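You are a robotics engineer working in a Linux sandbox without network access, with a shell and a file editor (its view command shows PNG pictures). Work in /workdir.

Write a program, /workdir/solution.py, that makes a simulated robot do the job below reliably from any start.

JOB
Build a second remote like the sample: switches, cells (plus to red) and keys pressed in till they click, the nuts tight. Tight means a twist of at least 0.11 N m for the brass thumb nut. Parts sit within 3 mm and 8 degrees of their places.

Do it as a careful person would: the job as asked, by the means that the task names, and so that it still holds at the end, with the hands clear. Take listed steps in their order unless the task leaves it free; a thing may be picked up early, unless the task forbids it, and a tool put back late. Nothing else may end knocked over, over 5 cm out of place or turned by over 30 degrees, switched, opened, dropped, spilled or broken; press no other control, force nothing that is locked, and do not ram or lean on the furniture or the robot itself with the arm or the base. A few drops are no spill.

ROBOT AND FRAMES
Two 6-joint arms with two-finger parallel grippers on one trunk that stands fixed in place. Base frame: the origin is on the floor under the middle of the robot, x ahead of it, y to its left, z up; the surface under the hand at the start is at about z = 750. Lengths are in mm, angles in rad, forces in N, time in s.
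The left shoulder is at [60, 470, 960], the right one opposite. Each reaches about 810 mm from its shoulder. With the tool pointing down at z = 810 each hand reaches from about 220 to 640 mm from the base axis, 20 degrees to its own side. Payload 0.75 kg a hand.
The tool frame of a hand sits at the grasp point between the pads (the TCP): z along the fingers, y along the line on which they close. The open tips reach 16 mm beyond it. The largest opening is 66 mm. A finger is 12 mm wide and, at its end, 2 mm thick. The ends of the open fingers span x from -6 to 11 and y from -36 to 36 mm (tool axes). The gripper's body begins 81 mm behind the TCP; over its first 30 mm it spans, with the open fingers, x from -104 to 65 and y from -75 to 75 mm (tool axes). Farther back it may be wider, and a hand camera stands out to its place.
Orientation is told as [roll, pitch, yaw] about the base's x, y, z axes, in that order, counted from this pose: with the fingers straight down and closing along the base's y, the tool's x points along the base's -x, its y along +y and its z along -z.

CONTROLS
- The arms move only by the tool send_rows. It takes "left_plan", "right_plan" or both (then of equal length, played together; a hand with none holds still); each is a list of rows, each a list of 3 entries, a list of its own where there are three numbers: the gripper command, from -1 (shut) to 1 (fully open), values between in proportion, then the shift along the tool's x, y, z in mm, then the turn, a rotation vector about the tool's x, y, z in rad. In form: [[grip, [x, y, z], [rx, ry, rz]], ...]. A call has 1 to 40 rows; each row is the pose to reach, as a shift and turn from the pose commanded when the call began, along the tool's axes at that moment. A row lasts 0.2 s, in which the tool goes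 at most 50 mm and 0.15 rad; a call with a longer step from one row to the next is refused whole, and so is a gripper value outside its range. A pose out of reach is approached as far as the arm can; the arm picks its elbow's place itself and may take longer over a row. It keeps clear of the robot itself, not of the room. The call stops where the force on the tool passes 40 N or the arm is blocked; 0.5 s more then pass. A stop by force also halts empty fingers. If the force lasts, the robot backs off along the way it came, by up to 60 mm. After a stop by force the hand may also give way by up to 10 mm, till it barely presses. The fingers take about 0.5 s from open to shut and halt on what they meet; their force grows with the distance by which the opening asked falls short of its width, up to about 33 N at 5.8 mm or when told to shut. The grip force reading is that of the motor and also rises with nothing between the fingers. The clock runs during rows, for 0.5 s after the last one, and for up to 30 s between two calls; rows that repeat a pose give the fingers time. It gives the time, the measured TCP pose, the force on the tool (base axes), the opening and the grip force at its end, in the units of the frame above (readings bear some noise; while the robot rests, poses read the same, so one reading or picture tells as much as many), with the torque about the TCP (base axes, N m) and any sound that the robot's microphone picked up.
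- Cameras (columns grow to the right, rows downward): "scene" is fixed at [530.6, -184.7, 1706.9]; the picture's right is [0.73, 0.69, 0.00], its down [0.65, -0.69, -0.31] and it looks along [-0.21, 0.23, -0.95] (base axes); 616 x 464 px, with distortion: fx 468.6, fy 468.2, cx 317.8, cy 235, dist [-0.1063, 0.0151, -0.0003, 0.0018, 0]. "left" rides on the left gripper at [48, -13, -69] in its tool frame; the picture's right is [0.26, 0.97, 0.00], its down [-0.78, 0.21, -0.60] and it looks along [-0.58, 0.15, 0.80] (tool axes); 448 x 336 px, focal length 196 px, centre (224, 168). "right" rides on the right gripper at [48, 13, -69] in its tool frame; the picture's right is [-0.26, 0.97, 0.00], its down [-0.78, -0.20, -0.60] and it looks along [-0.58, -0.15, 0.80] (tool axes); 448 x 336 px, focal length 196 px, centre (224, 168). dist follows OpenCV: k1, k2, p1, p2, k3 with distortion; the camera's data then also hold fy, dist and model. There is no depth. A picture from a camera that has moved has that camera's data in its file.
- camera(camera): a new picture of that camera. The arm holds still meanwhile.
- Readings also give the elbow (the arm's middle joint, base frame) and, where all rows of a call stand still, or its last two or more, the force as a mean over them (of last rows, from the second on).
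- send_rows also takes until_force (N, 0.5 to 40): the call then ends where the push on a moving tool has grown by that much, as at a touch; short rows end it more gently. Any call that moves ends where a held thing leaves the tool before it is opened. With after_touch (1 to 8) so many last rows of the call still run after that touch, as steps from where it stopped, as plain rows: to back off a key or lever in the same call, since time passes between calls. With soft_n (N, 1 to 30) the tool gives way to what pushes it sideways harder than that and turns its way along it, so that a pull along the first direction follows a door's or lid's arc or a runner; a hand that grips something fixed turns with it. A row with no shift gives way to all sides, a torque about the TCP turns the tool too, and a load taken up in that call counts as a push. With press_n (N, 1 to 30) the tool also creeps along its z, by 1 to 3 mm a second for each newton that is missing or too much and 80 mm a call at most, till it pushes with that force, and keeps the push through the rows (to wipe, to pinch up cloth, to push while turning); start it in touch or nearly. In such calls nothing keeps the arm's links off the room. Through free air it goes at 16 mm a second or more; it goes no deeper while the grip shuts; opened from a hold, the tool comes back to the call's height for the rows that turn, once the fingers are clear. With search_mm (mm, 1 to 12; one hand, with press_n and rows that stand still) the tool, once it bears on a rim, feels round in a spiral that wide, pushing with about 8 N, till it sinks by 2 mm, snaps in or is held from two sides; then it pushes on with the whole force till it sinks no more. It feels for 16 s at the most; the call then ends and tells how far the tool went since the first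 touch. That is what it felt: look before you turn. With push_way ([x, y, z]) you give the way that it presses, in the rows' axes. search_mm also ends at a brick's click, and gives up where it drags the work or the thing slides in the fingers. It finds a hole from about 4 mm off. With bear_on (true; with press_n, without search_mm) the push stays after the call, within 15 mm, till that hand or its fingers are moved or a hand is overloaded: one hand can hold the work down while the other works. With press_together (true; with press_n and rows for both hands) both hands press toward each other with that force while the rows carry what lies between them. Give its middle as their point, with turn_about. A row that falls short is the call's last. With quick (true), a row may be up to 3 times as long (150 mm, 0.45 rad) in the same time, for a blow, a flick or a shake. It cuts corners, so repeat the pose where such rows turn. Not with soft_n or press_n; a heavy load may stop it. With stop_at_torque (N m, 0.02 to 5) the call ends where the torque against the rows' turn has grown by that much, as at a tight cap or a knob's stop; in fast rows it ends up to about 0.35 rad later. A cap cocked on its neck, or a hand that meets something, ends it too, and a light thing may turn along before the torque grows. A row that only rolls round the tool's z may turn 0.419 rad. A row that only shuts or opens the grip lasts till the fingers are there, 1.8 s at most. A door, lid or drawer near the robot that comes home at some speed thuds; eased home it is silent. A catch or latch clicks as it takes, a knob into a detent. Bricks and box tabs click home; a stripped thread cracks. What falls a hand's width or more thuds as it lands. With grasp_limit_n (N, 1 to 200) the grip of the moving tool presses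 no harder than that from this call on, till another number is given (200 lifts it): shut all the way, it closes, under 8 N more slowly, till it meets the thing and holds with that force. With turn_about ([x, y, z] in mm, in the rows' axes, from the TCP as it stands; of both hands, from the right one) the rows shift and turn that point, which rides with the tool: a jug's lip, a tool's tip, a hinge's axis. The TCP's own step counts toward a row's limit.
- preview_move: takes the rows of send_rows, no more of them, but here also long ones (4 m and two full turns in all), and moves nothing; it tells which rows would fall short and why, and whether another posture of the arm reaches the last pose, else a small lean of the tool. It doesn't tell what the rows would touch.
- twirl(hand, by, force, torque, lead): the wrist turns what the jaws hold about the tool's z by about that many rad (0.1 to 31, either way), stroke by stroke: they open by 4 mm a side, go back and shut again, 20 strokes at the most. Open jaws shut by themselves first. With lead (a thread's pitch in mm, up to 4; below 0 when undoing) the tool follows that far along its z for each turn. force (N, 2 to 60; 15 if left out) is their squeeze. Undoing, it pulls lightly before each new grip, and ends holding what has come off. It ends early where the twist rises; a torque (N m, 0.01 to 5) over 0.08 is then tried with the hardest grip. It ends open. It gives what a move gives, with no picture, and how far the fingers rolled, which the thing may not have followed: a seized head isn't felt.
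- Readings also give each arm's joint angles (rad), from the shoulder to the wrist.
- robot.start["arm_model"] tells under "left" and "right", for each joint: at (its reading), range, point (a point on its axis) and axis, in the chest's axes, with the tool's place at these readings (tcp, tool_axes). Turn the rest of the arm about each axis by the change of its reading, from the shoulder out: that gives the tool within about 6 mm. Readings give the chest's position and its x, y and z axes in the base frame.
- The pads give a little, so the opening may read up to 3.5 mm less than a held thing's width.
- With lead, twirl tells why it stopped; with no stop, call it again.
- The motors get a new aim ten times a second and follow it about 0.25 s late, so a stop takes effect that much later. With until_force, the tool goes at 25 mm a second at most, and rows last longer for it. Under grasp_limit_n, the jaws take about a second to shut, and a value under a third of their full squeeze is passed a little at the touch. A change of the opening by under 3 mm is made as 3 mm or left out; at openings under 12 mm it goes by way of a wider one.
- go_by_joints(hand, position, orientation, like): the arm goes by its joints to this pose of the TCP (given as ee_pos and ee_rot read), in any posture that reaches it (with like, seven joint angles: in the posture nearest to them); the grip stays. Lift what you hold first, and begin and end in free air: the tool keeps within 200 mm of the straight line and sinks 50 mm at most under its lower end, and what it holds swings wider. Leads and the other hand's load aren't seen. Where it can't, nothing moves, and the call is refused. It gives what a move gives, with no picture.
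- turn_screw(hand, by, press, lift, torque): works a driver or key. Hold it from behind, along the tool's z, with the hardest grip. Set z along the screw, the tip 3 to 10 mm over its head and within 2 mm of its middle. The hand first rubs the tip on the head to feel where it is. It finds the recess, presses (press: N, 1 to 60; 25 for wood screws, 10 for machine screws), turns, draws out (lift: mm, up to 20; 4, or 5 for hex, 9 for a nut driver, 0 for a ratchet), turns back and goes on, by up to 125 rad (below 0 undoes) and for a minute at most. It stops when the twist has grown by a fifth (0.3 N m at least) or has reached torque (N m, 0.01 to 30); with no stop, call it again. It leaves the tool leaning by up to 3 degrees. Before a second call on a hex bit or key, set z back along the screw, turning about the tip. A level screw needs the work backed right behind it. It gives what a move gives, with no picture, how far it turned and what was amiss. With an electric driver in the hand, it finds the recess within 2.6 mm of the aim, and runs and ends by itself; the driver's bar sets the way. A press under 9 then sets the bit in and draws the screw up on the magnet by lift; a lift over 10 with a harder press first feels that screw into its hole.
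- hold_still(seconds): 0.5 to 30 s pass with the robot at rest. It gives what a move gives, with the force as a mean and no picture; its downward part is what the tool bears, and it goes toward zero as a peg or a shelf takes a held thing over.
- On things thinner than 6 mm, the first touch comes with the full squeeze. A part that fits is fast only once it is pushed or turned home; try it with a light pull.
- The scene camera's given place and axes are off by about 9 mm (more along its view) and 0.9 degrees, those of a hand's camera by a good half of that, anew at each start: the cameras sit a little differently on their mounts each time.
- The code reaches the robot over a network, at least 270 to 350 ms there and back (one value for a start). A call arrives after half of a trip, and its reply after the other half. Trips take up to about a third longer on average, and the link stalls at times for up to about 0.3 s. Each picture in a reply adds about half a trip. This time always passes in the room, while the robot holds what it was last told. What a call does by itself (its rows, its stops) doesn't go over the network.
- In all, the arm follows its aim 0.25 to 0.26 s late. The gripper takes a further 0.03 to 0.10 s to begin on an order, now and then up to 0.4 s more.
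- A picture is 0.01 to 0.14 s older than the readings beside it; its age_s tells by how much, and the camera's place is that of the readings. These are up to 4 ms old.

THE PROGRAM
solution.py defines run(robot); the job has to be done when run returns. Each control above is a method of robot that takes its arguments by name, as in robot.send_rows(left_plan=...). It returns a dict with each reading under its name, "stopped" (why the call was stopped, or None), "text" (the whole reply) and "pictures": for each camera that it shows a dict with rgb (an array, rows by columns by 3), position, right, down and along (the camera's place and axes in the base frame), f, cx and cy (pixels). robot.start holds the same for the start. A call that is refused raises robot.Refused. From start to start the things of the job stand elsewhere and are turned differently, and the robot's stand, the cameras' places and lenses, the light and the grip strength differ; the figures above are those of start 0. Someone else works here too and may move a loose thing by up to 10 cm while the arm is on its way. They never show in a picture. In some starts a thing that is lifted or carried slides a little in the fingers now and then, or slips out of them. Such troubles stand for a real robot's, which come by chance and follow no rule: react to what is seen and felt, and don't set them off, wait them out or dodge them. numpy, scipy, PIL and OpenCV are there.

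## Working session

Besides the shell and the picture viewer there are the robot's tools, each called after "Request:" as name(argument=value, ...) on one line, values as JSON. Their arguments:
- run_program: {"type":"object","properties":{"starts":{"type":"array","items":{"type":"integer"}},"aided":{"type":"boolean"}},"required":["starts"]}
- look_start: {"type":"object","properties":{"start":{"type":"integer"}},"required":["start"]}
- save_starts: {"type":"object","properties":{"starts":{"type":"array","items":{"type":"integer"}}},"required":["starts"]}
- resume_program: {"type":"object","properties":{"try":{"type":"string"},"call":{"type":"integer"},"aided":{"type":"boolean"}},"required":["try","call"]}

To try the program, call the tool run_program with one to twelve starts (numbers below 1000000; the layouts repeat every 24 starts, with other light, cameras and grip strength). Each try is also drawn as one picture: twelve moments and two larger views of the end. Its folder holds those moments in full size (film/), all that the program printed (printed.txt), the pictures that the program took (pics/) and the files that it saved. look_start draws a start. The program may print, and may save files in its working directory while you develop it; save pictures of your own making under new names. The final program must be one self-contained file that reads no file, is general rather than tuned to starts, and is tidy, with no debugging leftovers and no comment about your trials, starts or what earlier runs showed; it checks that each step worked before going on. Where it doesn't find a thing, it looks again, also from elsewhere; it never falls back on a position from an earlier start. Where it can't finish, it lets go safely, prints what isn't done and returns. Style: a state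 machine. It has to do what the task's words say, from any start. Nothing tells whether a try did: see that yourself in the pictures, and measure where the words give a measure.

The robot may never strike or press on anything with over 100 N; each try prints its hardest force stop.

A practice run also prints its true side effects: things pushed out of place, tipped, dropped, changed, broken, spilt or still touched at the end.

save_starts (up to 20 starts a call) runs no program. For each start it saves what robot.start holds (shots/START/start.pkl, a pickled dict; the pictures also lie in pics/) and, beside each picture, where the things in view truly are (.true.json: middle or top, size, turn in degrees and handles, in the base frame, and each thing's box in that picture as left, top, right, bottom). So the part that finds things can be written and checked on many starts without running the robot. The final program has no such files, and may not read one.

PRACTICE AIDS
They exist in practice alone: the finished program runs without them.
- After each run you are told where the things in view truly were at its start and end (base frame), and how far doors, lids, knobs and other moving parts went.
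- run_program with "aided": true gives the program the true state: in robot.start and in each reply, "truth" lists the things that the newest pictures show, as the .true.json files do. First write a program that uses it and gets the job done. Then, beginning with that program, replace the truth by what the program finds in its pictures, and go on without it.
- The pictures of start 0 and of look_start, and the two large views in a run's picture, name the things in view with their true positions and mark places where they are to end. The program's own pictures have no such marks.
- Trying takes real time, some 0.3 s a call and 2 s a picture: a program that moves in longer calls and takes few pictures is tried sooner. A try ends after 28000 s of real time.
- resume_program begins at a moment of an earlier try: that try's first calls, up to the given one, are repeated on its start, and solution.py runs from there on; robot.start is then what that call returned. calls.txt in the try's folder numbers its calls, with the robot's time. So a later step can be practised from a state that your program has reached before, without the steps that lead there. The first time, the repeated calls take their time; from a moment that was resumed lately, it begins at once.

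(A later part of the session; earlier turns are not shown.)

```bash
cd /workdir; cat src/30_view.py src/40_board.py
```

```text
# ---------------------------------------------------------------------------- pictures

# A finger is made of two convex pieces; y counts outward from half the opening.
FINGER = [np.array([(10.8, 0, 16), (-1.2, 0, 16), (8.8, 2.2, 16), (-1.2, 2.2, 16), (20.3, 5.5, -38.7),
                    (20.3, 24.6, -38.7), (-25, 7, -54), (-25, 26, -54)]),
          np.array([(x, y, z) for x, z in [(20.3, -38.7), (25.3, -44), (27.7, -48.5), (27.2, -52), (25, -55.3),
                                           (19.5, -64), (-25, -54), (-25, -81)] for y in (1.6 - .1 * z, 28)])]
# The straight stretches of its outline: from, to, and a point inside the finger.
FINGER_EDGES = np.array([[(8.9, 3.0, 14), (14.8, 14.5, -14), (5, 3, 0)],
                         [(8.4, 0, 16.1), (1.2, 0, 16), (5, 3, 0)],
                         [(-2.2, .3, 13), (-18, 4.8, -32), (5, 3, 0)]])


def on_finger(points, side, opening):
    return (points + Y * opening / 2) * [1, side, 1]


def blurred(image, width):
    return cv2.GaussianBlur(image, (0, 0), width)


def specks(image):
    return blurred(image, .9) - blurred(image, 3.)


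def picture_pose(picture):
    axes = np.c_[picture["right"], picture["down"], picture["along"]]
    return frame(picture["position"], Rotation.from_matrix(axes).as_matrix())


class View:
    """A picture, with the pose of its camera."""

    def __init__(self, picture, pose):
        self.rgb = picture["rgb"].astype(np.float32)
        self.focal = np.array([picture["f"], picture.get("fy", picture["f"])])
        self.centre = np.array([picture["cx"], picture["cy"]])
        self.lens = picture.get("dist")
        self.pose = pose
        self.free = np.ones(self.rgb.shape[:2], np.uint8)
        self.white = np.full(3, np.percentile(self.rgb, 85), np.float32)
        self.layers = {}

    @property
    def position(self):
        return self.pose[:3, 3]

    def project(self, points):
        local = (points - self.position) @ self.pose[:3, :3]
        flat = local[..., :2] / np.maximum(local[..., 2:], 1.)
        if self.lens is not None:
            square = np.minimum((flat ** 2).sum(-1, keepdims=True), 1.5)
            flat = flat * (1 + self.lens[0] * square + self.lens[1] * square ** 2)
        return flat * self.focal + self.centre

    def ground(self, pixels, height):
        """Where the rays through these pixels meet a level plane."""
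        rays = np.c_[(pixels - self.centre) / self.focal, np.ones(len(pixels))] @ self.pose[:3, :3].T
        return self.position + rays * (height - self.position[2]) / np.minimum(rays[:, 2:], -1e-3)

    def slopes(self, points, normals, pivot):
        """By how many px the points move along their normals for a step about the pivot."""
        local = (points - self.position) @ self.pose[:3, :3]
        across = np.c_[normals, -(normals * local[:, :2]).sum(1) / local[:, 2]] / local[:, 2:]
        shift = self.focal[0] * across @ self.pose[:3, :3].T
        return np.c_[shift, np.cross(points - pivot, shift)]

    def sample(self, image, pixels, border=cv2.BORDER_REPLICATE):
        if not pixels.size:
            return np.zeros(pixels.shape[:-1] + image.shape[2:], image.dtype)
        flat = np.clip(pixels.reshape(-1, 2) - .5, -9, 9999).astype(np.float32)
        rows = np.resize(flat, (len(flat) // 1024 + 1, min(1024, len(flat)), 2))
        values = cv2.remap(image, rows, None, cv2.INTER_LINEAR, borderMode=border)
        return values.reshape((-1,) + image.shape[2:])[:len(flat)].reshape(pixels.shape[:-1] + image.shape[2:])

    def shows(self, pixels):
        return self.sample(self.free, pixels, cv2.BORDER_CONSTANT) > 0

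    def cover(self, corners, margin=3):
        """Marks the pixels behind a convex piece as hidden."""
        hull = np.int32(cv2.convexHull(np.float32(np.clip(self.project(corners), -4000, 4000))))
        cv2.fillConvexPoly(self.free, hull, 0)
        cv2.polylines(self.free, [hull], True, 0, 2 * margin)

    def layer(self, name):
        """A picture in which things of one kind stand out; a clear edge is a step of about 1."""
        if name not in self.layers:
            red, green, blue = np.moveaxis(self.rgb / self.white, -1, 0)
            grey = (red + green + blue) / 3
            self.layers[name] = {
                "light": lambda: 1.5 * np.minimum(blue, 1.1),
                "shade": lambda: np.log(grey + .05),
                "dark": lambda: -1.8 * np.sqrt(grey + .01),
                "pale green": lambda: 4 * (green - blue) / (grey + .2),
                "not green": lambda: 4 * (blue - green) / (grey + .2),
                "green": lambda: 2.5 * (green - red) / (grey + .3),
                "red": lambda: 1.5 * (red - green) / (grey + .3),
                "blue": lambda: 3 * (blue - green) / (grey + .3),
                "yellow": lambda: 1.5 * (red - blue) / (grey + .3),
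                "orange": lambda: np.clip(7 * (red - green) / (red + green + .1), 0, 1),
                "rivet": lambda: 4 * specks(self.layer("shade")) * np.clip(5 * (.7 - blurred(grey, 3)), 0, 1),
                "button": lambda: 6 * specks(self.layer("red")),
                "bore": lambda: (5 * (blurred(self.layer("shade"), 4) - blurred(self.layer("shade"), 2))
                                 * np.clip(6 * blurred(self.layer("yellow"), 4) - 2.5, 0, 1)),
            }[name]()
        return self.layers[name]

    def gradient(self, name, blur):
        """The layer's slopes as step heights, with none along the board's rim and the fingers."""
        if (name, blur) not in self.layers:
            image = blurred(self.layer(name), blur) * np.float32(2.5 * np.hypot(blur, .9))
            keep = cv2.erode(self.free, np.ones((3, 3)))
            if name == "dark":
                keep = keep & ~self.rim(int(2 * blur + 3))
            self.layers[name, blur] = np.dstack(np.gradient(image)[::-1]) * keep[..., None]
        return self.layers[name, blur]

    def rim(self, width):
        """The pixels on the board's rim."""
        drawn = np.zeros_like(self.free)
        for side in np.split(RIM_POINTS, np.flatnonzero(np.diff(RIM_NORMALS, axis=0).any(1)) + 1):
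            ahead = side[(side - self.position) @ self.pose[:3, 2] > 30]
            cv2.polylines(drawn, [np.int32(8 * self.project(ahead) - 4)], False, 1, width, shift=3)
        return drawn

    def profiles(self, layer, pixels, normals, reach, length=1.5):
        """The layer across edges, in half-pixel steps to 4 px beyond the reach."""
        across = np.arange(-2 * reach - 8, 2 * reach + 9) / 2
        along = np.multiply.outer(np.ones(len(pixels)) * length, [-1, -.5, 0, .5, 1])
        tangents = normals[:, ::-1] * [1, -1]
        places = (pixels[:, None, None] + across[:, None] * normals[:, None, None]
                  + along[:, :, None, None] * tangents[:, None, None])
        values = self.sample(self.layer(layer), places).mean(1)
        values = cv2.GaussianBlur(values, (5, 1), .8) if len(values) else values
        return lambda shift: values[:, 8 + shift:values.shape[1] - 8 + shift]

    def peaks(self, response, pixels, normals, reach):
        """The offset (px) and the height of the best peak of each response within its reach."""
        middle = response.shape[1] // 2
        across = (np.arange(response.shape[1]) - middle) / 2
        score = response * np.exp(-.5 * (across / np.reshape(reach, (-1, 1))) ** 2)
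        crest = (response[:, 1:-1] >= response[:, :-2]) & (response[:, 1:-1] > response[:, 2:])
        crest &= np.abs(across[1:-1]) <= np.reshape(reach, (-1, 1))
        best, rows = np.argmax(score[:, 1:-1] * crest, 1), np.arange(len(response))
        before, top, after = (response[rows, best + k] for k in range(3))
        offsets = across[best + 1] + np.clip((after - before) / (4 * (2 * top - before - after) + 1e-9), -.25, .25)
        return offsets, top * crest[rows, best] * self.shows(pixels + offsets[:, None] * normals)

    def normals(self, points, tangents, outward):
        """The pixels of points on edges, the edges' normals there and their px per mm outward."""
        pixels = self.project(points)
        normals = unit(self.project(points + tangents) - pixels)[:, ::-1] * [1, -1]
        scale = ((self.project(points + outward) - pixels) * normals).sum(1)
        return pixels, normals * np.sign(scale)[:, None], np.abs(scale)

    def outline(self, corners, spacing=3.):
        """Points along the outline of a convex piece, and the outward normals in the picture."""
        pixels = self.project(corners)
        order = cv2.convexHull(np.float32(pixels), returnPoints=False)[:, 0]
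        sides = pixels[np.roll(order, -1)] - pixels[order]
        lengths = np.minimum(np.linalg.norm(sides, axis=1), 900)
        ends = np.cumsum(lengths)
        marks = np.arange(spacing / 2, ends[-1], spacing)
        side = np.searchsorted(ends, marks)
        share = 1 - (ends[side] - marks) / lengths[side]
        points = corners[order][side] + share[:, None] * (corners[np.roll(order, -1)] - corners[order])[side]
        return points, unit(sides)[side][:, ::-1] * [1, -1]


def fit_mount(mount, shots):
    """The camera's pose on the hand, from the fingers' outlines in pictures with their openings."""
    shares = np.linspace(0, 1, 14)[:, None, None]
    best_count, best_mount = 0, mount
    for first in [(0, 0, 0), (6, 0, 0), (-6, 0, 0), (0, 6, 0), (0, -6, 0), (0, 0, 6), (0, 0, -6)]:
        pose = shifted(mount, first)
        for reach in (24, 12, 6, 3, 2):
            found = []
            for (view, opening), side in itertools.product(shots, (-1, 1)):
                start, end, core = np.moveaxis(on_finger(FINGER_EDGES, side, opening), 1, 0)
                points = (start + shares * (end - start)).reshape(-1, 3)
                tangents, inward = np.tile(unit(end - start), (14, 1)), np.tile(core, (14, 1)) - points
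                view.pose = pose
                pixels, normals, _ = view.normals(points, tangents, -unit(inward))
                at = view.profiles("light", pixels, normals, reach)
                response = (at(2) - at(-2)) * (at(-6) < .6) * (np.abs(at(7) - at(5)) < .12)
                offsets, heights = view.peaks(response, pixels, normals, reach)
                found.append(np.c_[-view.slopes(points, normals, pose[:3, 3]), offsets, heights][heights > .2])
            found = np.vstack(found)
            weights = np.minimum(found[:, 7], .6) / len(shots)
            step, _ = robust_solve(found[:, :6], found[:, 6], weights, spread(5, .01), step_between(pose, mount),
                                   np.geomspace(reach, max(.4, reach / 5), 6))
            pose = stepped(pose, step)
        count = (np.abs(found[:, 6] - found[:, :6] @ step) < .5).sum()
        if count > best_count:
            best_count, best_mount = count, pose
    if best_count < 30 * len(shots):
        raise Setback("the fingers' outlines are not clear")
    return best_mount


# ---------------------------------------------------------------------------- the board and the case

BOARD = np.array([105.5, 420.])                 # half the board's width and length
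SHEET = np.array([104.2, 418.7])                # the same for the light sheet on it
TABLE = -9.                                     # the table's top
GRID_X = -83.8 + 19.72 * np.arange(10)
GRID_Y = np.array([-397.9, -378.3, -358.8, -338.7, -319.1, -298.5, -278.7, -259.1, -238.9, -219.4, -199.6,
                   -179.0, -159.4, -139.3, -119.8, -100.1, -79.4, -59.7, -40.0, -20.1, -.4, 20.3, 40.0, 59.5,
                   79.6, 99.3, 119.8, 139.8, 159.4, 179.4, 198.9, 218.6, 239.5, 259.2, 278.9, 298.6, 318.3,
                   339.3, 358.9, 378.3, 398.2])


def with_normals(*groups):
    return (np.vstack([points for points, _ in groups]),
            np.vstack([np.tile(normal, (len(points), 1)) for points, normal in groups]))


GRID_POINTS, GRID_NORMALS = with_normals((box(GRID_X, np.arange(-395, 400, 10), [0]), X),
                                         (box(np.arange(-90, 100, 10), GRID_Y, [0]), Y))
RIM_POINTS, RIM_NORMALS = with_normals(
    *[(box([side * SHEET[0]], np.linspace(-416, 416, 140), [0]), side * X) for side in (-1, 1)],
    *[(box(np.linspace(-102, 102, 52), [side * SHEET[1]], [0]), side * Y) for side in (-1, 1)])

# The case, in its own frame: the cell holders lie on its -x side, with their red ends toward -y.
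CASE_BASE = box((-55, 55), (-91.9, 91.9), (3.4, 8))
CASE_LABELS = [(box((-45, -33), (y - 2, y + 2), [23.3]), colour)
               for y, colour in [(62.6, "blue"), (5.25, "red"), (-5.25, "blue"), (-62.6, "red")]]
CASE_WALLS = [box((x - 1.85, x + 1.85), (y - 23, y + 23), (12.8, 15.4)) for x in (-48, -30) for y in (-34, 34)]
HOLDER_X, HOLDER_Y = -39., (34., -34.)
PLATE_X, POST_Y = 16., (77., -77.)
SOCKET_X, SOCKET_Y = (32.75, -.75), (51., 17., -17., -51.)
CASE_FLOOR, SOCKET_RIM, POST_TOP, STUD_TOP = 9.5, 15.4, 28.5, 44.5


class Case:
    """Where a case stands, and the covariance of its x, y and turn."""

    def __init__(self, pose):
        self.pose, self.first_pose, self.doubt = pose, pose, np.zeros((3, 3))
        self.lost = False                       # whether a picture has shown that it stands there no more
        self.unsettle(1)

    def unsettle(self, shift):
        """Allows for its having been pushed about that far."""
        self.doubt = self.doubt + np.diag([shift, shift, shift / 100]) ** 2

    def swing(self, pivot, turn):
        """Allows for its having been turned about a place, by about that angle."""
        step = turn * np.r_[np.cross(Z, self.pose[:3, 3] - pivot)[:2], 1]
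        self.pose, self.doubt = level_stepped(self.pose, step), self.doubt + np.outer(step, step)


def hues(colours):
    """For white-balanced colours: red less green and green less blue, as shares of the brightest."""
    return -np.diff(colours, axis=-1) / (colours.max(-1, keepdims=True) + .02)


def is_colour(colours, name):
    known = {"grey": (0, 0), "wood": (.08, .17), "pale green": (-.14, .2), "orange": (.3, .17), "brass": (.27, .52),
             "blue": (-.16, -.47), "red": (.6, .03), "green": (-.48, .38)}
    nearest = np.linalg.norm(hues(colours)[..., None, :] - np.array(list(known.values())), axis=-1).argmin(-1)
    dark = (colours.max(-1) < .55) & (nearest <= 2) | (colours.max(-1) < .25)
    return dark if name == "black" else (nearest == list(known).index(name)) & ~dark


def colour_share(views, points, colour):
    """How much of what the views show at these points has this colour."""
    shown = [view.sample(view.rgb / view.white, pixels)[view.shows(pixels)]
             for view in views for pixels in [view.project(points)]]
    return is_colour(np.vstack(shown), colour).mean() if sum(map(len, shown)) else 0.


def label_share(views, case, farthest=330):
    """How much of a case's labels the views show in their colours; not a number if they cannot tell."""
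    shown = []
    for view, (label, colour) in itertools.product(views, CASE_LABELS):
        points = carry(case, label.mean(0) + box((-4, 4), (-1, 0, 1), [0]))
        way, pixels = view.position - points[0], view.project(points)
        if np.linalg.norm(way) < min(farthest, 1.8 * way[2]):
            matches, colours = view.sample(view.layer(colour), pixels) > .3, view.sample(view.rgb, pixels) / view.white
            hidden = is_colour(colours, "orange") | is_colour(colours, "brass") | is_colour(colours, "black")
            shown += list(matches[view.shows(pixels) & (matches | ~hidden)])
    return np.mean(shown) if len(shown) >= 12 else np.nan


def oblong_pattern(half, cell):
    """Weights that favour a filled oblong with nothing like it round about."""
    inner = np.full(np.int32(half * 2 / cell) - 8, .15, np.float32)
    return np.pad(np.pad(inner, 4, constant_values=1), 4, constant_values=-1.3)


def locate_board(picture):
    """The board's middle and turn in the base frame, from the scene camera."""
    view = View(picture, picture_pose(picture))
    red, green, blue = np.moveaxis(view.rgb + 10, -1, 0)
    pale = np.clip(blue / np.percentile(blue, 97), 0, 1) * np.clip(blue / red, 0, 1) ** 2
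    cell, height, best = 4., 750 - TABLE, (-np.inf, None)
    across, along = np.meshgrid(np.arange(-450, 450, cell), np.arange(-900, 900, cell), indexing="ij")
    pattern = oblong_pattern(BOARD, cell)
    for turn in np.radians(np.arange(-20, 21)):
        board = frame([400, 120, height], spin(turn * Z))
        pixels = view.project(carry(board, np.stack([across, along, 0 * along], -1)))
        level = (view.sample(pale, pixels) - .45) * view.shows(pixels)
        _, score, _, (column, row) = cv2.minMaxLoc(cv2.filter2D(np.clip(level, -.2, .2), -1, pattern))
        if score > best[0]:
            middle = carry(board, [[across[row, column], along[row, column], 0]])[0]
            best = score, np.r_[middle, turn]
    if best[0] < 250:
        raise Setback("the scene camera does not show the board")
    return best[1]


def balance(view):
    """Takes the board's colour in this picture for white."""
    pixels = view.project(GRID_POINTS)
    colours = view.sample(view.rgb, pixels[view.shows(pixels)])
    colours = colours[(colours[:, 2] > .8 * colours[:, :2].max(1)) & (colours[:, 2] > 70)]
    if len(colours) > 20:
        view.white = np.median(colours[colours[:, 2] >= np.percentile(colours[:, 2], 40)], 0)
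        view.layers.clear()
    return len(colours) > 20


def board_marks(view, pivot, doubt):
    """Rows of slopes, offset and weight for the grid lines and the rim that a picture shows."""
    rows = []
    for points, outward, is_grid in ((GRID_POINTS, GRID_NORMALS, True), (RIM_POINTS, RIM_NORMALS, False)):
        seen = view.shows(view.project(points)) & ((points - view.position) @ view.pose[:3, 2] > 30)
        points, outward = points[seen], outward[seen]
        pixels, normals, scale = view.normals(points, np.cross(outward, Z), outward)
        slopes = -view.slopes(points, normals, pivot)
        reach = np.clip(3 * np.sqrt((slopes @ doubt * slopes).sum(1)), 2, 60)
        use = (scale > .45) & (reach < 9 * scale) if is_grid else scale > .25
        if not use.any():
            continue
        points, pixels, normals, slopes, reach = (a[use] for a in (points, pixels, normals, slopes, reach))
        length = 3 * np.linalg.norm(view.project(points + np.cross(outward[use], Z)) - pixels, axis=1)
        at = view.profiles("shade" if is_grid else "light", pixels, normals, int(reach.max() + 1), length)
        if is_grid:
            dip = (at(-5) + at(5)) / 2 - at(0)
            response = dip / .02 * (np.abs(at(-5) - at(5)) < .05) * (at(0) > -.7) * (dip < .15)
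        else:
            tint = view.profiles("yellow", pixels, normals, int(reach.max() + 1), length)(-7)
            response = (at(-2) - at(2)) / .35 * (at(-7) > .75) * (at(7) < .65 * at(-7)) * (np.abs(tint) < .12)
        offsets, heights = view.peaks(response, pixels, normals, reach)
        rows.append(np.c_[slopes, offsets, np.minimum(heights, 1.5) * (.5 if is_grid else .25)][heights > .3])
    return np.vstack(rows + [np.zeros((0, 8))])


def case_marks(view, case, pivot, margin):
    """The same for the case's outline, labels and holder walls, with the slopes for its own step."""
    rows = []
    pieces = [(CASE_BASE, "pale green", 3.)] + [(*label, 1.5) for label in CASE_LABELS]
    for corners, layer, spacing in pieces + [(wall, "not green", 4.) for wall in CASE_WALLS]:
        corners = carry(case, corners)
        if ((corners - view.position) @ view.pose[:3, 2]).min() < 15:
            continue
        points, normals = view.outline(corners, spacing)
        pixels = view.project(points)
        use = view.shows(pixels) & (np.linalg.norm(points - view.position, axis=1) < 320)
        points, pixels, normals = points[use], pixels[use], normals[use]
        reach = np.clip(margin * view.focal[0] / ((points - view.position) @ view.pose[:3, 2]), 2, 36)
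        at = view.profiles(layer, pixels, normals, int(reach.max(initial=0) + 1))
        offsets, heights = view.peaks(at(-2) - at(2), pixels, normals, reach)
        rows.append(np.c_[-view.slopes(points, normals, pivot), view.slopes(points, normals, case[:3, 3])[:, [0, 1, 5]],
                          offsets, .5 * np.minimum(heights, .6)][heights > .2])
    return np.vstack(rows + [np.zeros((0, 11))])


def place_camera(view, mount, tool, doubt, case, first):
    """Fits the tool's pose, and the case's place with it, to a picture.

    Returns the step from the expected tool pose and that of the case (x, y, turn) as one
    vector, its covariance, and how many marks agree on the board and on the case.
    """
    prior = block_diag(doubt, case.doubt if case else np.eye(3))
    total, covariance, agreeing = np.r_[first, 0, 0, 0], prior, (0, 0)
    for _ in range(8):
        pose = stepped(tool, total[:6])
        view.pose = pose @ mount
        rows = np.insert(board_marks(view, pose[:3, 3], covariance[:6, :6]), [6] * 3, 0, 1)
        if case:
            margin = 2 * np.sqrt(np.diag(covariance)[[0, 1, 6, 7]].sum())
            rows = np.vstack([rows, case_marks(view, level_stepped(case.pose, total[6:]), pose[:3, 3], margin)])
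        if len(rows) < 12:
            break
        widest = max(1.5 * np.percentile(np.abs(rows[:, 9]), 85), 1.)
        step, fitted = robust_solve(rows[:, :9], rows[:, 9], rows[:, 10], prior, -total,
                                    np.geomspace(widest, max(.4, widest / 8), 6))
        total = total + step
        fits, on_case = np.abs(rows[:, 9] - rows[:, :9] @ step) < .6, rows[:, 6:9].any(1)
        agreeing = (fits & ~on_case).sum(), (fits & on_case).sum()
        settled = np.abs(rows[:, :9] @ step).max() < .4
        covariance = 4 * fitted + (0 if settled else .12) * covariance
        if settled:
            break
    view.pose = stepped(tool, total[:6]) @ mount
    return total, np.linalg.inv(np.linalg.inv(covariance) + np.linalg.inv(prior)), agreeing


def level_stepped(pose, step):
    return stepped(pose, np.r_[step[:2], 0, 0, 0, step[2]])
```

```bash
cd /workdir; cat src/50_parts.py src/70_plan.py
```

```text
# ---------------------------------------------------------------------------- the parts' shapes

SIGHTS = unit(box(*[np.arange(-7, 8)] * 3) + 1e-6)


class Shape:
    """A part made of prisms, in its own frame: x runs along it and z is up once it is fitted.

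    It keeps points on its edges, each with the edge's direction and the normals of the two faces
    that meet there. Windows are prisms cut out of the first one, marks are (place, normal, layer)
    and rests are the axes that may point up.
    """

    def __init__(self, name, prisms, rests, windows=(), marks=(), spacing=4.):
        self.name, self.marks = name, marks
        self.pieces, edges = [], []
        for index, (profile, axis, low, high) in enumerate([*prisms, *windows]):
            normal, sides = np.eye(3)[axis], np.delete(np.eye(3), axis, 0)
            ring, solid = np.array(profile, float) @ sides, index < len(prisms)
            runs = np.roll(ring, -1, 0) - ring
            faces = unit(np.cross(runs, np.cross(*sides))) * (1 if solid else -1)
            self.pieces += [np.vstack([ring + low * normal, ring + high * normal])] * solid
            for corner, run, face, last_face in zip(ring, runs, faces, np.roll(faces, 1, 0)):
                lines = [(low, run, -normal), (high, run, normal)] + [(low, (high - low) * normal, last_face)] * solid
                for level, span, other in lines:
                    count = max(1, round(np.linalg.norm(span) / spacing))
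                    edges += [np.r_[corner + level * normal + span * (k + .5) / count, unit(np.cross(face, other)),
                                    face, other, index * solid] for k in range(count)]
        edges = np.array(edges, np.float32)
        self.points, self.tangents, self.front, self.back = np.split(edges[:, :12], 4, 1)
        self.piece_of = edges[:, 12]
        self.corners = np.vstack(self.pieces)
        self.radius = np.linalg.norm(self.corners, axis=1).max()
        self.girth = 4 * self.radius / spacing     # about how many points lie on the outline
        self.rests = np.array([Rotation.align_vectors([Z], [up])[0].as_matrix() for up in rests])
        self.bare = np.ones((len(SIGHTS), len(edges)), bool)     # for each line of sight: not backed by another piece
        for index, corners in enumerate(self.pieces if len(prisms) > 1 else []):
            planes = ConvexHull(corners).equations
            heights, slants = self.points @ planes[:, :3].T + planes[:, 3] - .2, (SIGHTS @ planes[:, :3].T)[:, None] + 1e-9
            enter = np.where(slants < 0, -heights / slants, -np.inf).max(-1)
            leave = np.where(slants > 0, -heights / slants, np.inf).min(-1)
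            self.bare &= (enter > leave) | (self.piece_of == index)


def oblong(x, y):
    return [(-x, -y), (x, -y), (x, y), (-x, y)]


def circle(radius):
    return drum(radius, 0, 0, 16)[:16, :2]


SWITCH = Shape("switch", [(oblong(14, 5), 2, -8, 8)], [Z, Y, X, -Z],
               marks=[(np.array([x, 5. * side, 5]), side * Y, "rivet") for x in (-10.5, 10.5) for side in (-1, 1)]
               + [(np.array([0, 0, 9.2]), Z, "button")])
KEY = Shape("key", [([(-25, -3.5), (25, -3.5), (25, 8.4), (21, 8.5), (0, 5), (-21, 8.5), (-25, 8.4)], 1, -8, 8),
                    (oblong(21.3, 5.3), 2, -8.5, -3.5)], [Z, Y, -Z], spacing=5.)
NUT = Shape("nut", [(circle(9.6), 2, -2.3, 7), (circle(6), 2, -7, -2.3)], [Z, Y, -Z], spacing=5.,
            marks=[(7 * up, up, "bore") for up in (Z, -Z)])
CELL = Shape("cell", [(circle(7), 0, -23.8, 23.8)], [Z], spacing=8.)
PLATE = Shape("plate", [(oblong(86, 28), 2, -2.5, 2.5)], [Z], spacing=8.,
              windows=[(np.add(oblong(6, 22), [x, 0]), 2, -2.5, 2.5) for x in SOCKET_Y])
MARK_SLANTS = {"rivet": .15, "button": -.25, "bore": .4}     # the cosine of the widest angle at which they show
STICK_TOP = 8.5                                 # the plate lies on two sticks
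KEY_COLOURS = ("blue", "red", "green", "black")
LAYERS = {"blue": "blue", "red": "red", "green": "green", "black": "dark", "orange": "orange", "brass": "yellow",
          "pale green": "pale green"}          # in which layer a thing of each colour stands out


def terrain(points):
    """The height of the board or the table under these points."""
    return np.where((np.abs(points[..., :2]) < BOARD - 1).all(-1), 0., TABLE)


def dropped(shape, poses, ground=terrain):
    """The poses, lowered or raised till the shape touches the ground."""
    points = carry(poses, np.vstack([shape.corners, shape.points]))
    return shifted(poses, (ground(points) - points[..., 2]).max(-1)[..., None] * Z)


# ---------------------------------------------------------------------------- matching shapes to pictures

def facing(shape, view, poses):
    """Which edge points are on the outline (+-1, by the face in view), and how clearly on a crease."""
    eye = ((view.position - poses[:, :3, 3])[:, None] @ poses[:, :3, :3])[:, 0].astype(np.float32)
    front = eye @ shape.front.T - (shape.points * shape.front).sum(1)
    back = eye @ shape.back.T - (shape.points * shape.back).sum(1)
    crease = np.clip(4 * np.minimum(front, back) / np.linalg.norm(eye, axis=1, keepdims=True) - .5, 0, 1)
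    bare = shape.bare[np.rint(7 * eye / np.abs(eye).max(1, keepdims=True) + 7).astype(int) @ [225, 15, 1]]
    return ((front > 0).astype(np.float32) - (back > 0)) * bare, crease * bare


def marks_seen(shape, view, poses):
    """For each mark: its places at these poses, whether the camera can see it there, its layer."""
    for place, normal, layer in shape.marks:
        points = carry(poses, [place])[:, 0]
        towards = (unit(view.position - points) * (poses[:, :3, :3] @ normal)).sum(1)
        yield points, towards > MARK_SLANTS[layer], layer


def likeness(shape, layer, view, poses, blur=.8):
    """How well a picture shows the shape at each pose: about 0 for not at all, about 1 for well."""
    local = (inverse(view.pose) @ poses).astype(np.float32)
    x, y, depth = np.moveaxis(local[:, :3, :3] @ shape.points.T + local[:, :3, 3:], 1, 0)
    run_x, run_y, run_depth = np.moveaxis(local[:, :3, :3] @ shape.tangents.T, 1, 0)
    x, y = x / np.maximum(depth, 1), y / np.maximum(depth, 1)
    run_x, run_y = run_x - x * run_depth, run_y - y * run_depth
    length = np.hypot(run_x, run_y) + 1e-6
    pixels = np.stack([x, y], -1) * np.float32(view.focal) + np.float32(view.centre)
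    gradient = view.sample(view.gradient(layer, blur), pixels, cv2.BORDER_CONSTANT)
    across = (gradient[..., 0] * run_y - gradient[..., 1] * run_x) / length
    along = np.abs(gradient[..., 0] * run_x + gradient[..., 1] * run_y) / length
    outline, crease = facing(shape, view, poses)
    step = across * outline
    weight = np.minimum(length, 1) * np.abs(outline)
    total = weight.sum(1)
    if layer == "dark":
        step = np.maximum(step, np.abs(across) * np.where(outline == 0, 1, .3))
        weight += .6 * np.minimum(length, 1) * crease
    step = np.maximum(step - .7 * along, 0)
    score = 1.3 * (weight * step / (step + .2)).sum(1) / (.7 * total + .3 * shape.girth)
    for points, seen, mark in marks_seen(shape, view, poses):
        pixels = view.project(points)
        strength = np.clip(view.sample(view.layer(mark), pixels), 0, 1) * view.shows(pixels)
        score += seen * (strength - .15) * (.2 if mark == "rivet" else .3)
    return score


def edge_marks(shape, layer, view, pose, reach):
    """Rows of slopes, offset and weight for what a picture shows of the shape near a pose."""
    outline, crease = (flags[0] for flags in facing(shape, view, pose[None]))
    points, tangents = carry(pose, shape.points), shape.tangents @ pose[:3, :3].T
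    pixels = view.project(points)
    runs = view.project(points + tangents) - pixels
    crease = (crease > .5) & (layer == "dark")
    use = ((outline != 0) | crease) & view.shows(pixels)
    if layer == "dark":
        use &= view.sample(view.rim(5), pixels) == 0
    normals = (unit(runs)[:, ::-1] * [-1, 1] * np.where(outline == 0, 1, outline)[:, None])[use]
    points, pixels, crease = points[use], pixels[use], crease[use, None]
    at = view.profiles(layer, pixels, normals, reach)
    step = at(-2) - at(2)
    if layer == "dark":
        step = np.maximum(step * ~crease, np.abs(step) * np.where(crease, .7, .3))
    offsets, heights = view.peaks(step, pixels, normals, reach)
    rows = [np.c_[view.slopes(points, normals, pose[:3, 3]), offsets, heights / (heights + .3)][heights > .04]]
    for point, seen, mark in marks_seen(shape, view, pose[None]):
        if seen[0]:
            points, normals = np.repeat(point, 2, 0), np.eye(2)
            pixels = view.project(points)
            offsets, heights = view.peaks(view.profiles(mark, pixels, normals, reach)(0), pixels, normals, reach)
            weights = np.minimum(heights, 1) * (4 if mark == "rivet" else 1)
            rows.append(np.c_[view.slopes(points, normals, pose[:3, 3]), offsets, weights][heights > .15])
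    return np.vstack(rows)


def polish(shape, layer, views, pose, doubt, reaches=(3, 2, 2)):
    """Fits a pose to the edges in the pictures, within its doubt."""
    first = pose
    for reach in reaches:
        rows = np.vstack([edge_marks(shape, layer, view, pose, reach) for view in views])
        step, _ = robust_solve(rows[:, :6], rows[:, 6], .5 * rows[:, 7], doubt, step_between(pose, first),
                               np.geomspace(reach, max(.6, reach / 4), 4))
        pose = stepped(pose, step)
    return pose


def level_doubt(shift, turn):
    return spread([shift, shift, .1], [.002, .002, turn])


def laid_flat(shape, pose):
    """The nearest pose in which the shape lies flat on the board, the table or the plate's sticks."""
    up = pose[2, :3]
    if shape in (NUT, CELL):
        axis = Z if shape is NUT else X
        rest = np.sign(up @ axis) * axis if abs(up @ axis) > .7 else unit(up - (up @ axis) * axis)
    else:
        rest = np.round(up / np.abs(up).max() * .5001)
    for _ in range(3):
        pose = frame(pose[:3, 3], spin(np.cross(pose[:3, :3] @ rest, Z)) @ pose[:3, :3])
    foot = carry(pose, shape.corners)[:, 2].min()
    level = STICK_TOP if shape is PLATE and foot > STICK_TOP / 2 else terrain(pose[:3, 3])
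    return shifted(pose, (level - foot) * Z)


def at_rim(shape, place, margin):
    """Whether the shape could lean on the board's rim from near this place."""
    return abs((np.abs(place[:2]) - BOARD).max()) < shape.radius + margin and shape is not PLATE


def settle_pose(shape, layer, views, pose, anywhere=False):
    """Polishes a pose as lying flat and, where it could lean, freely. Gives the better one and its likeness."""
    fits = []
    if anywhere or at_rim(shape, pose[:3, 3], 0):
        pose = polish(shape, layer, views, pose, spread(2, .12))
        sunk = abs(dropped(shape, pose)[2, 3] - pose[2, 3]) > 2.5 and not anywhere
        fits.append((pose, mean_likeness(shape, layer, views, pose[None])[0] - .06 - .1 * sunk))
    pose = polish(shape, layer, views, laid_flat(shape, pose), level_doubt(2, .1))
    return max(fits + [(pose, mean_likeness(shape, layer, views, pose[None])[0])], key=lambda fit: fit[1])


def mean_likeness(shape, layer, views, poses, blur=.8):
    return np.mean([likeness(shape, layer, view, poses, blur) for view in views], 0)


def match(shape, layer, views, place, span=9., ground=terrain):
    """The best pose of a shape that lies within a span of a place, and its likeness."""
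    chance, anywhere = np.random.default_rng(0), ground is not terrain
    turns = spin(np.arange(0, 2 * np.pi, min(.3, 5 / shape.radius))[:, None] * Z)
    spots = np.r_[place[:2], 0] + box(*[np.arange(-span, span + 1, max(3, span / 4))] * 2, [0])
    groups = [dropped(shape, frame(spots[:, None], turns @ rest).reshape(-1, 4, 4), ground) for rest in shape.rests]
    if shape is PLATE:
        groups.append(shifted(groups[0], STICK_TOP * Z))
    if anywhere or at_rim(shape, place, span):
        count = 4000
        spots = np.r_[place[:2], 0] + chance.uniform(-span, span, (count, 3))
        groups.append(dropped(shape, frame(spots, Rotation.random(count, chance).as_matrix()), ground))
    seeds = []
    for poses in groups:
        scores = mean_likeness(shape, layer, views[:4], poses, 1.6)
        for _ in range(3 if poses is not groups[-1] else 12):
            seeds.append(poses[np.argmax(scores)])
            alike = (poses[:, :3, :3] * seeds[-1][:3, :3]).sum((1, 2)) > 2.6
            scores[alike & (np.linalg.norm(poses[:, :3, 3] - seeds[-1][:3, 3], axis=1) < 5)] = -1
    poses = np.array(seeds)
    for size, blur in ((1.6, 1.6), (1.1, 1.6), (.8, .8), (.5, .8)):
        steps = chance.normal(0, size, (len(poses), 50, 6)) * (np.arange(50) > 0)[:, None]
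        tries = frame(poses[:, None, :3, 3] + steps[..., :3],
                      spin(steps[..., 3:] * 1.4 / shape.radius) @ poses[:, None, :3, :3])
        scores = mean_likeness(shape, layer, views, tries.reshape(-1, 4, 4), blur).reshape(len(poses), -1)
        poses = tries[np.arange(len(poses)), scores.argmax(1)]
    fits = [settle_pose(shape, layer, views, pose, anywhere) for pose in poses[np.argsort(-scores.max(1))[:4]]]
    best = max(fits, key=lambda fit: fit[1])[0]
    rolls = [best @ frame(axes=spin(X * np.pi / 2 * k)) for k in (1, 2, 3)] if shape in (SWITCH, KEY, NUT) else []
    fits += [settle_pose(shape, layer, views, pose, anywhere) for pose in rolls]
    return max(fits, key=lambda fit: fit[1])


def views_of(views, place, radius, most=6):
    """The nearest pictures that show all round a place, from spots that differ."""
    ring = place + drum(radius, 0, 0, 8)[:8]
    chosen = []
    for view in sorted(views, key=lambda view: np.linalg.norm(view.position - place)):
        way = view.position - place
        if (np.linalg.norm(way) < 330 and way[2] > .5 * np.linalg.norm(way) and len(chosen) < most
                and view.shows(view.project(ring)).mean() > .7
                and all(np.linalg.norm(view.position - other.position) > 15 for other in chosen)):
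            chosen.append(view)
    return chosen


def fit_held(shape, layer, view, tool, held, doubt):
    """How a part lies in the fingers, given to about doubt mm, allowing for its having slid between them."""
    to_board = np.kron(np.eye(2), tool[:3, :3])
    kept = polish(shape, layer, [view], tool @ held,
                  doubt ** 2 * to_board @ spread([1, .45, .7], [.014, .017, .017]) @ to_board.T)
    steps = np.insert(box(np.arange(-9, 9.1, 1.5), np.arange(-4, 8.1, 2), np.arange(-.45, .46, .09)), [1, 2, 3], 0, 1)
    poses = tool @ frame(held[:3, 3] + steps[:, :3], spin(steps[:, 3:]) @ held[:3, :3])
    scores = likeness(shape, layer, view, poses, 1.6) - np.abs(steps) @ [.01, 0, .015, 0, .2, 0]
    slid = polish(shape, layer, [view], poses[scores.argmax()],
                  to_board @ spread([1.5, .3, 1.5], [.01, .06, .02]) @ to_board.T, (4, 3, 2))
    gain = np.diff(likeness(shape, layer, view, np.array([kept, slid])))[0]
    return inverse(tool) @ (slid if gain > .15 else kept)


def plus_evidence(views, pose):
    """How clearly a cell's plus end lies toward its +x: the grey nub there is smaller than the minus end's disc."""
    evidence = 0.
    for view, end in itertools.product(views, (1, -1)):
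        stub, face, around = (np.float32(view.project(carry(pose, drum(radius, low * end, high * end)[:, ::-1])))
                              for radius, low, high in ((9, 10, 28), (7, 24, 24), (7.5, 21.5, 25)))
        if end * unit(view.position - carry(pose, [24 * end * X])[0]) @ pose[:3, 0] > .35 and view.shows(face).all():
            orange = view.layer("orange") > .45
            rows, columns = np.nonzero(orange & hull_mask(stub, orange.shape))
            if len(rows) > 50:
                grey = hull_mask(np.c_[columns, rows] + .5, orange.shape) & hull_mask(around, orange.shape) & ~orange
                share = grey.sum() / cv2.contourArea(cv2.convexHull(face))
                evidence += end * np.clip((.31 - share) / .1, -1, 1)
    return evidence


def hull_mask(pixels, shape):
    hull = cv2.convexHull(np.int32(8 * pixels - 4))
    return cv2.fillConvexPoly(np.zeros(shape, np.uint8), hull, 1, shift=3) > 0


def levelled(pose, along):
    """A cell's pose with its x axis toward this way and its y axis level."""
    along = pose[:3, 0] * np.sign(pose[:3, 0] @ along)
    across = unit(np.cross(Z, along))
    return frame(pose[:3, 3], np.c_[along, across, np.cross(along, across)])


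# ---------------------------------------------------------------------------- planning grips

class Grips:
    """The ways to hold a shape: tool poses in its frame, in families that go round a closing axis.

    Each way is (closing axis, width, middle of the faces, their half sizes, cost), and each depth is
    (how far the tips go beyond that middle, as a share of the half size, cost). The likes are the
    turns that leave the shape looking the same.
    """
    ANGLES = np.arange(72) * np.pi / 36

    def __init__(self, axis, order, ways, depths=((.2, 0.), (-.15, .15), (-.45, .6)), play=9.):
        self.play = play                        # how much wider than the part the fingers open, given room
        self.likes = frame(axes=spin(np.outer(np.arange(order) * 2 * np.pi / order, axis)))
        tools, widths, costs = [], [], []
        for (closing, width, middle, half, cost), (depth, extra) in itertools.product(ways, depths):
            first = np.roll(np.abs(closing), 1)
            along = np.outer(np.cos(self.ANGLES), first) + np.outer(np.sin(self.ANGLES), np.cross(closing, first))
            axes = np.stack([np.cross(closing, along), np.tile(closing, (72, 1)), along], -1)
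            tips = middle + depth * along / np.abs(along / half).max(1, keepdims=True)
            tools.append(frame(tips - axes @ TIP, axes))
            widths += [width] * 72
            costs += [cost + extra] * 72
        self.tools, self.widths, self.costs = np.concatenate(tools), np.array(widths, float), np.array(costs)

    def rate(self, hands, relief, poses, play, margin, lean_cost):
        """For each hand, pose and grip: its cost, and the like in which it is cheapest."""
        turned = poses[:, None] @ self.likes
        down = -turned[:, :, 2, :3] @ self.tools[:, :3, 2].T
        level = np.abs(turned[:, :, 2, :3] @ self.tools[:, :3, 1].T)
        pose, like, grip = np.nonzero((down > .62) & (level < .75))
        costs = np.full((len(hands),) + down.shape, np.inf, np.float32)
        for first in range(0, len(pose), 4000):
            index = pose[first:first + 4000], like[first:first + 4000], grip[first:first + 4000]
            tools = turned[index[:2]] @ self.tools[index[2]]
            room = relief.room(tools, np.minimum(self.widths[index[2]] + play, WIDEST), margin)
            cost = np.where(room > 0, lean_cost * (1 - down[index]) + level[index], np.inf)
            for number, hand in enumerate(hands):
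                costs[(number,) + index] = cost + hand.strain(tools)
        return costs.min(2), costs.argmin(2)


GRIPS = {
    SWITCH: Grips(Z, 2, [(Y, 10, (0, 0, 0), (14, 5, 8), 0.), (X, 28, (0, 0, 0), (14, 5, 8), .25)]
                  + [(side * Z, 16, (9.5, 0, 0), (3, 5, 8), 2.5) for side in (-1, 1)]),
    KEY: Grips(Z, 2, [(Y, 16, (0, 0, 1), (25, 8, 4.5), 0.), (X, 50, (0, 0, 2.5), (25, 8, 6), .25)]
               + [(side * Z, 15, (0, 0, -1.2), (5, 5, 8), 1.5) for side in (-1, 1)]),
    NUT: Grips(Z, 24, [(Y, 19.5, (0, 0, 2.5), (6, 10, 4.5), 0.)]),
    CELL: Grips(X, 12, [(Y, 14, (0, 0, 0), (6, 7, 7), 0.)], ((.4, 0.), (.25, .3)), 5.),
    PLATE: Grips(Z, 1, [(side * Y, 56, (x, 0, -1.5), (6, 28, 5), abs(x) / 100)
                        for side in (-1, 1) for x in (-75, -52, -16, 0, 16, 52, 75)], ((.2, 0.), (-.3, .3))),
}
TIGHT_PLAY = 4.5
STEEPEST_FIT = .89                              # the cosine of the tool's greatest lean at a seat


def rest_poses(shape, relief):
    """Poses at free spots of the board in which a part may be put down, to be taken anew."""
    spots = box(np.arange(-80, 81, 10), np.arange(-390, 391, 10), [0])
    offsets, radius = (box([0], (-64, -22, 22, 64), [0]), 32) if shape is PLATE else ([0 * X], int(shape.radius))
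    free = [(relief.gaps(spots[:, None] + offsets, radius + margin) > -.5).all(1) for margin in (6, 14, 24)]
    liking = np.where(free[0], np.sum(free, 0) - np.abs(spots[:, :2]) @ [.002, .001], 0)
    chosen = []
    while liking.max() > 0 and len(chosen) < 12:
        chosen.append(spots[liking.argmax()])
        liking[np.linalg.norm(spots - chosen[-1], axis=1) < 55] = 0
    turns = spin(np.arange(16)[:, None] * np.pi / 8 * Z)
    axes = {NUT: turns[:1], PLATE: turns[4:5], CELL: turns}.get(shape, turns[:8])
    if shape in (SWITCH, KEY, NUT):
        axes = np.concatenate([axes, turns @ shape.rests[1]])
    return dropped(shape, frame(np.reshape(chosen, (-1, 1, 3)), axes).reshape(-1, 4, 4))


class Plan:
    """The next move of a part: which hand takes it how, and in which pose it lets go of it.

    The seat is the number of the seat that this move reaches, or None if the part is put down on the way.
    """

    def __init__(self, hand, grip, width, play, goal, seat):
        self.hand, self.grip, self.width, self.play = hand, grip, width, play
        self.goal, self.seat = goal, seat


def plan_move(shape, pose, seats, hands, relief):
    """The first move of the cheapest way to bring a part to one of the seats, or None if there is no way."""
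    grips = GRIPS[shape]
    wide, wide_like = grips.rate(hands, relief, pose[None], grips.play, 2, 2.)
    tight, tight_like = grips.rate(hands, relief, pose[None], TIGHT_PLAY, 1, 2.)
    taking = np.minimum(wide, tight + .8)[:, 0] + grips.costs
    fitting, seat_like = grips.rate(hands, relief, seats, TIGHT_PLAY, 0, 12.)
    fitting[..., np.abs(grips.tools[:, 2, 2]) < STEEPEST_FIT] = np.inf
    onward = seating = fitting.min(1)
    if (taking + seating).min() > 1.6 and len(rests := rest_poses(shape, relief)):
        resting, rest_like = grips.rate(hands, relief, rests, grips.play, 3, 2.)
        families = resting.reshape(len(hands), len(rests), -1, 72)
        drops = np.arange(-4, 5) if shape in (SWITCH, KEY, NUT) else np.zeros(1, int)
        putting = np.array([np.roll(families, -drop, -1).reshape(resting.shape) + .04 * drop ** 2 for drop in drops])
        for _ in range(3):
            worth = (resting + grips.costs + onward[:, None]).min((0, 2))
            staging = putting.min(0) + worth[:, None] + 1.2
            onward = np.minimum(seating, staging.min(1))
    total = taking + onward
    if not np.isfinite(total.min()):
        return None
    hand, grip = np.unravel_index(total.argmin(), total.shape)
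    is_wide = wide[hand, 0, grip] <= tight[hand, 0, grip] + .8
    held = grips.likes[(wide_like if is_wide else tight_like)[hand, 0, grip]] @ grips.tools[grip]
    seat = fitting[hand, :, grip].argmin() if onward[hand, grip] == seating[hand, grip] else None
    if seat is not None:
        goal = seats[seat] @ grips.likes[seat_like[hand, seat, grip]] @ grips.tools[grip] @ inverse(held)
    else:
        rest = staging[hand, :, grip].argmin()
        near = grip - grip % 72 + (grip + drops[putting[:, hand, rest, grip].argmin()]) % 72
        goal = dropped(shape, rests[rest] @ grips.likes[rest_like[hand, rest, near]] @ grips.tools[near] @ inverse(held))
    return Plan(hands[hand], held, grips.widths[grip], grips.play if is_wide else TIGHT_PLAY, goal, seat)


def plan_rest(shape, held, hand, opening, relief):
    """The pose in which to put down a part that lies like this in the hand, or None if there is no room."""
    poses = (rest_poses(shape, relief)[:, None] @ GRIPS[shape].likes).reshape(-1, 4, 4)
    tools = poses @ inverse(held)
    poses, tools = poses[tools[:, 2, 2] < -.6], tools[tools[:, 2, 2] < -.6]
    cost = (hand.strain(tools) + 2 * tools[:, 2, 2] + .3 * np.minimum(hand.effort(tools), 9)
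            + np.maximum(-relief.room(tools, opening, 3), 0))
    return poses[cost.argmin()] if np.isfinite(cost.min(initial=np.inf)) else None


def plan_drag(plate, goal, hands, relief):
    """The hand and the grip with which to draw the case by its plate, till the plate is at the goal."""
    grips = GRIPS[PLATE]
    costs, likes = grips.rate(hands, relief, plate[None], grips.play, 1, 6.)
    held = grips.likes[likes[:, 0]] @ grips.tools
    costs = costs[:, 0] + grips.costs + [hand.strain(goal @ tools) for hand, tools in zip(hands, held)]
    if not np.isfinite(costs.min()):
        raise Setback("no hand can draw the case along")
    hand, grip = np.unravel_index(costs.argmin(), costs.shape)
    return hands[hand], held[hand, grip]


def squeezed(found, planned):
    """How a part lies in the fingers once they have shut: centred on them and square to them."""
    held = frame(found[:3, 3], spin(spin_of(found[:3, :3] @ planned[:3, :3].T)[1] * Y) @ planned[:3, :3])
    held[1, 3] = planned[1, 3]
    return held


def nearest_like(shape, pose):
    likes = GRIPS[shape].likes
    return likes[(likes[:, :3, :3] * pose[:3, :3]).sum((1, 2)).argmax()]
```

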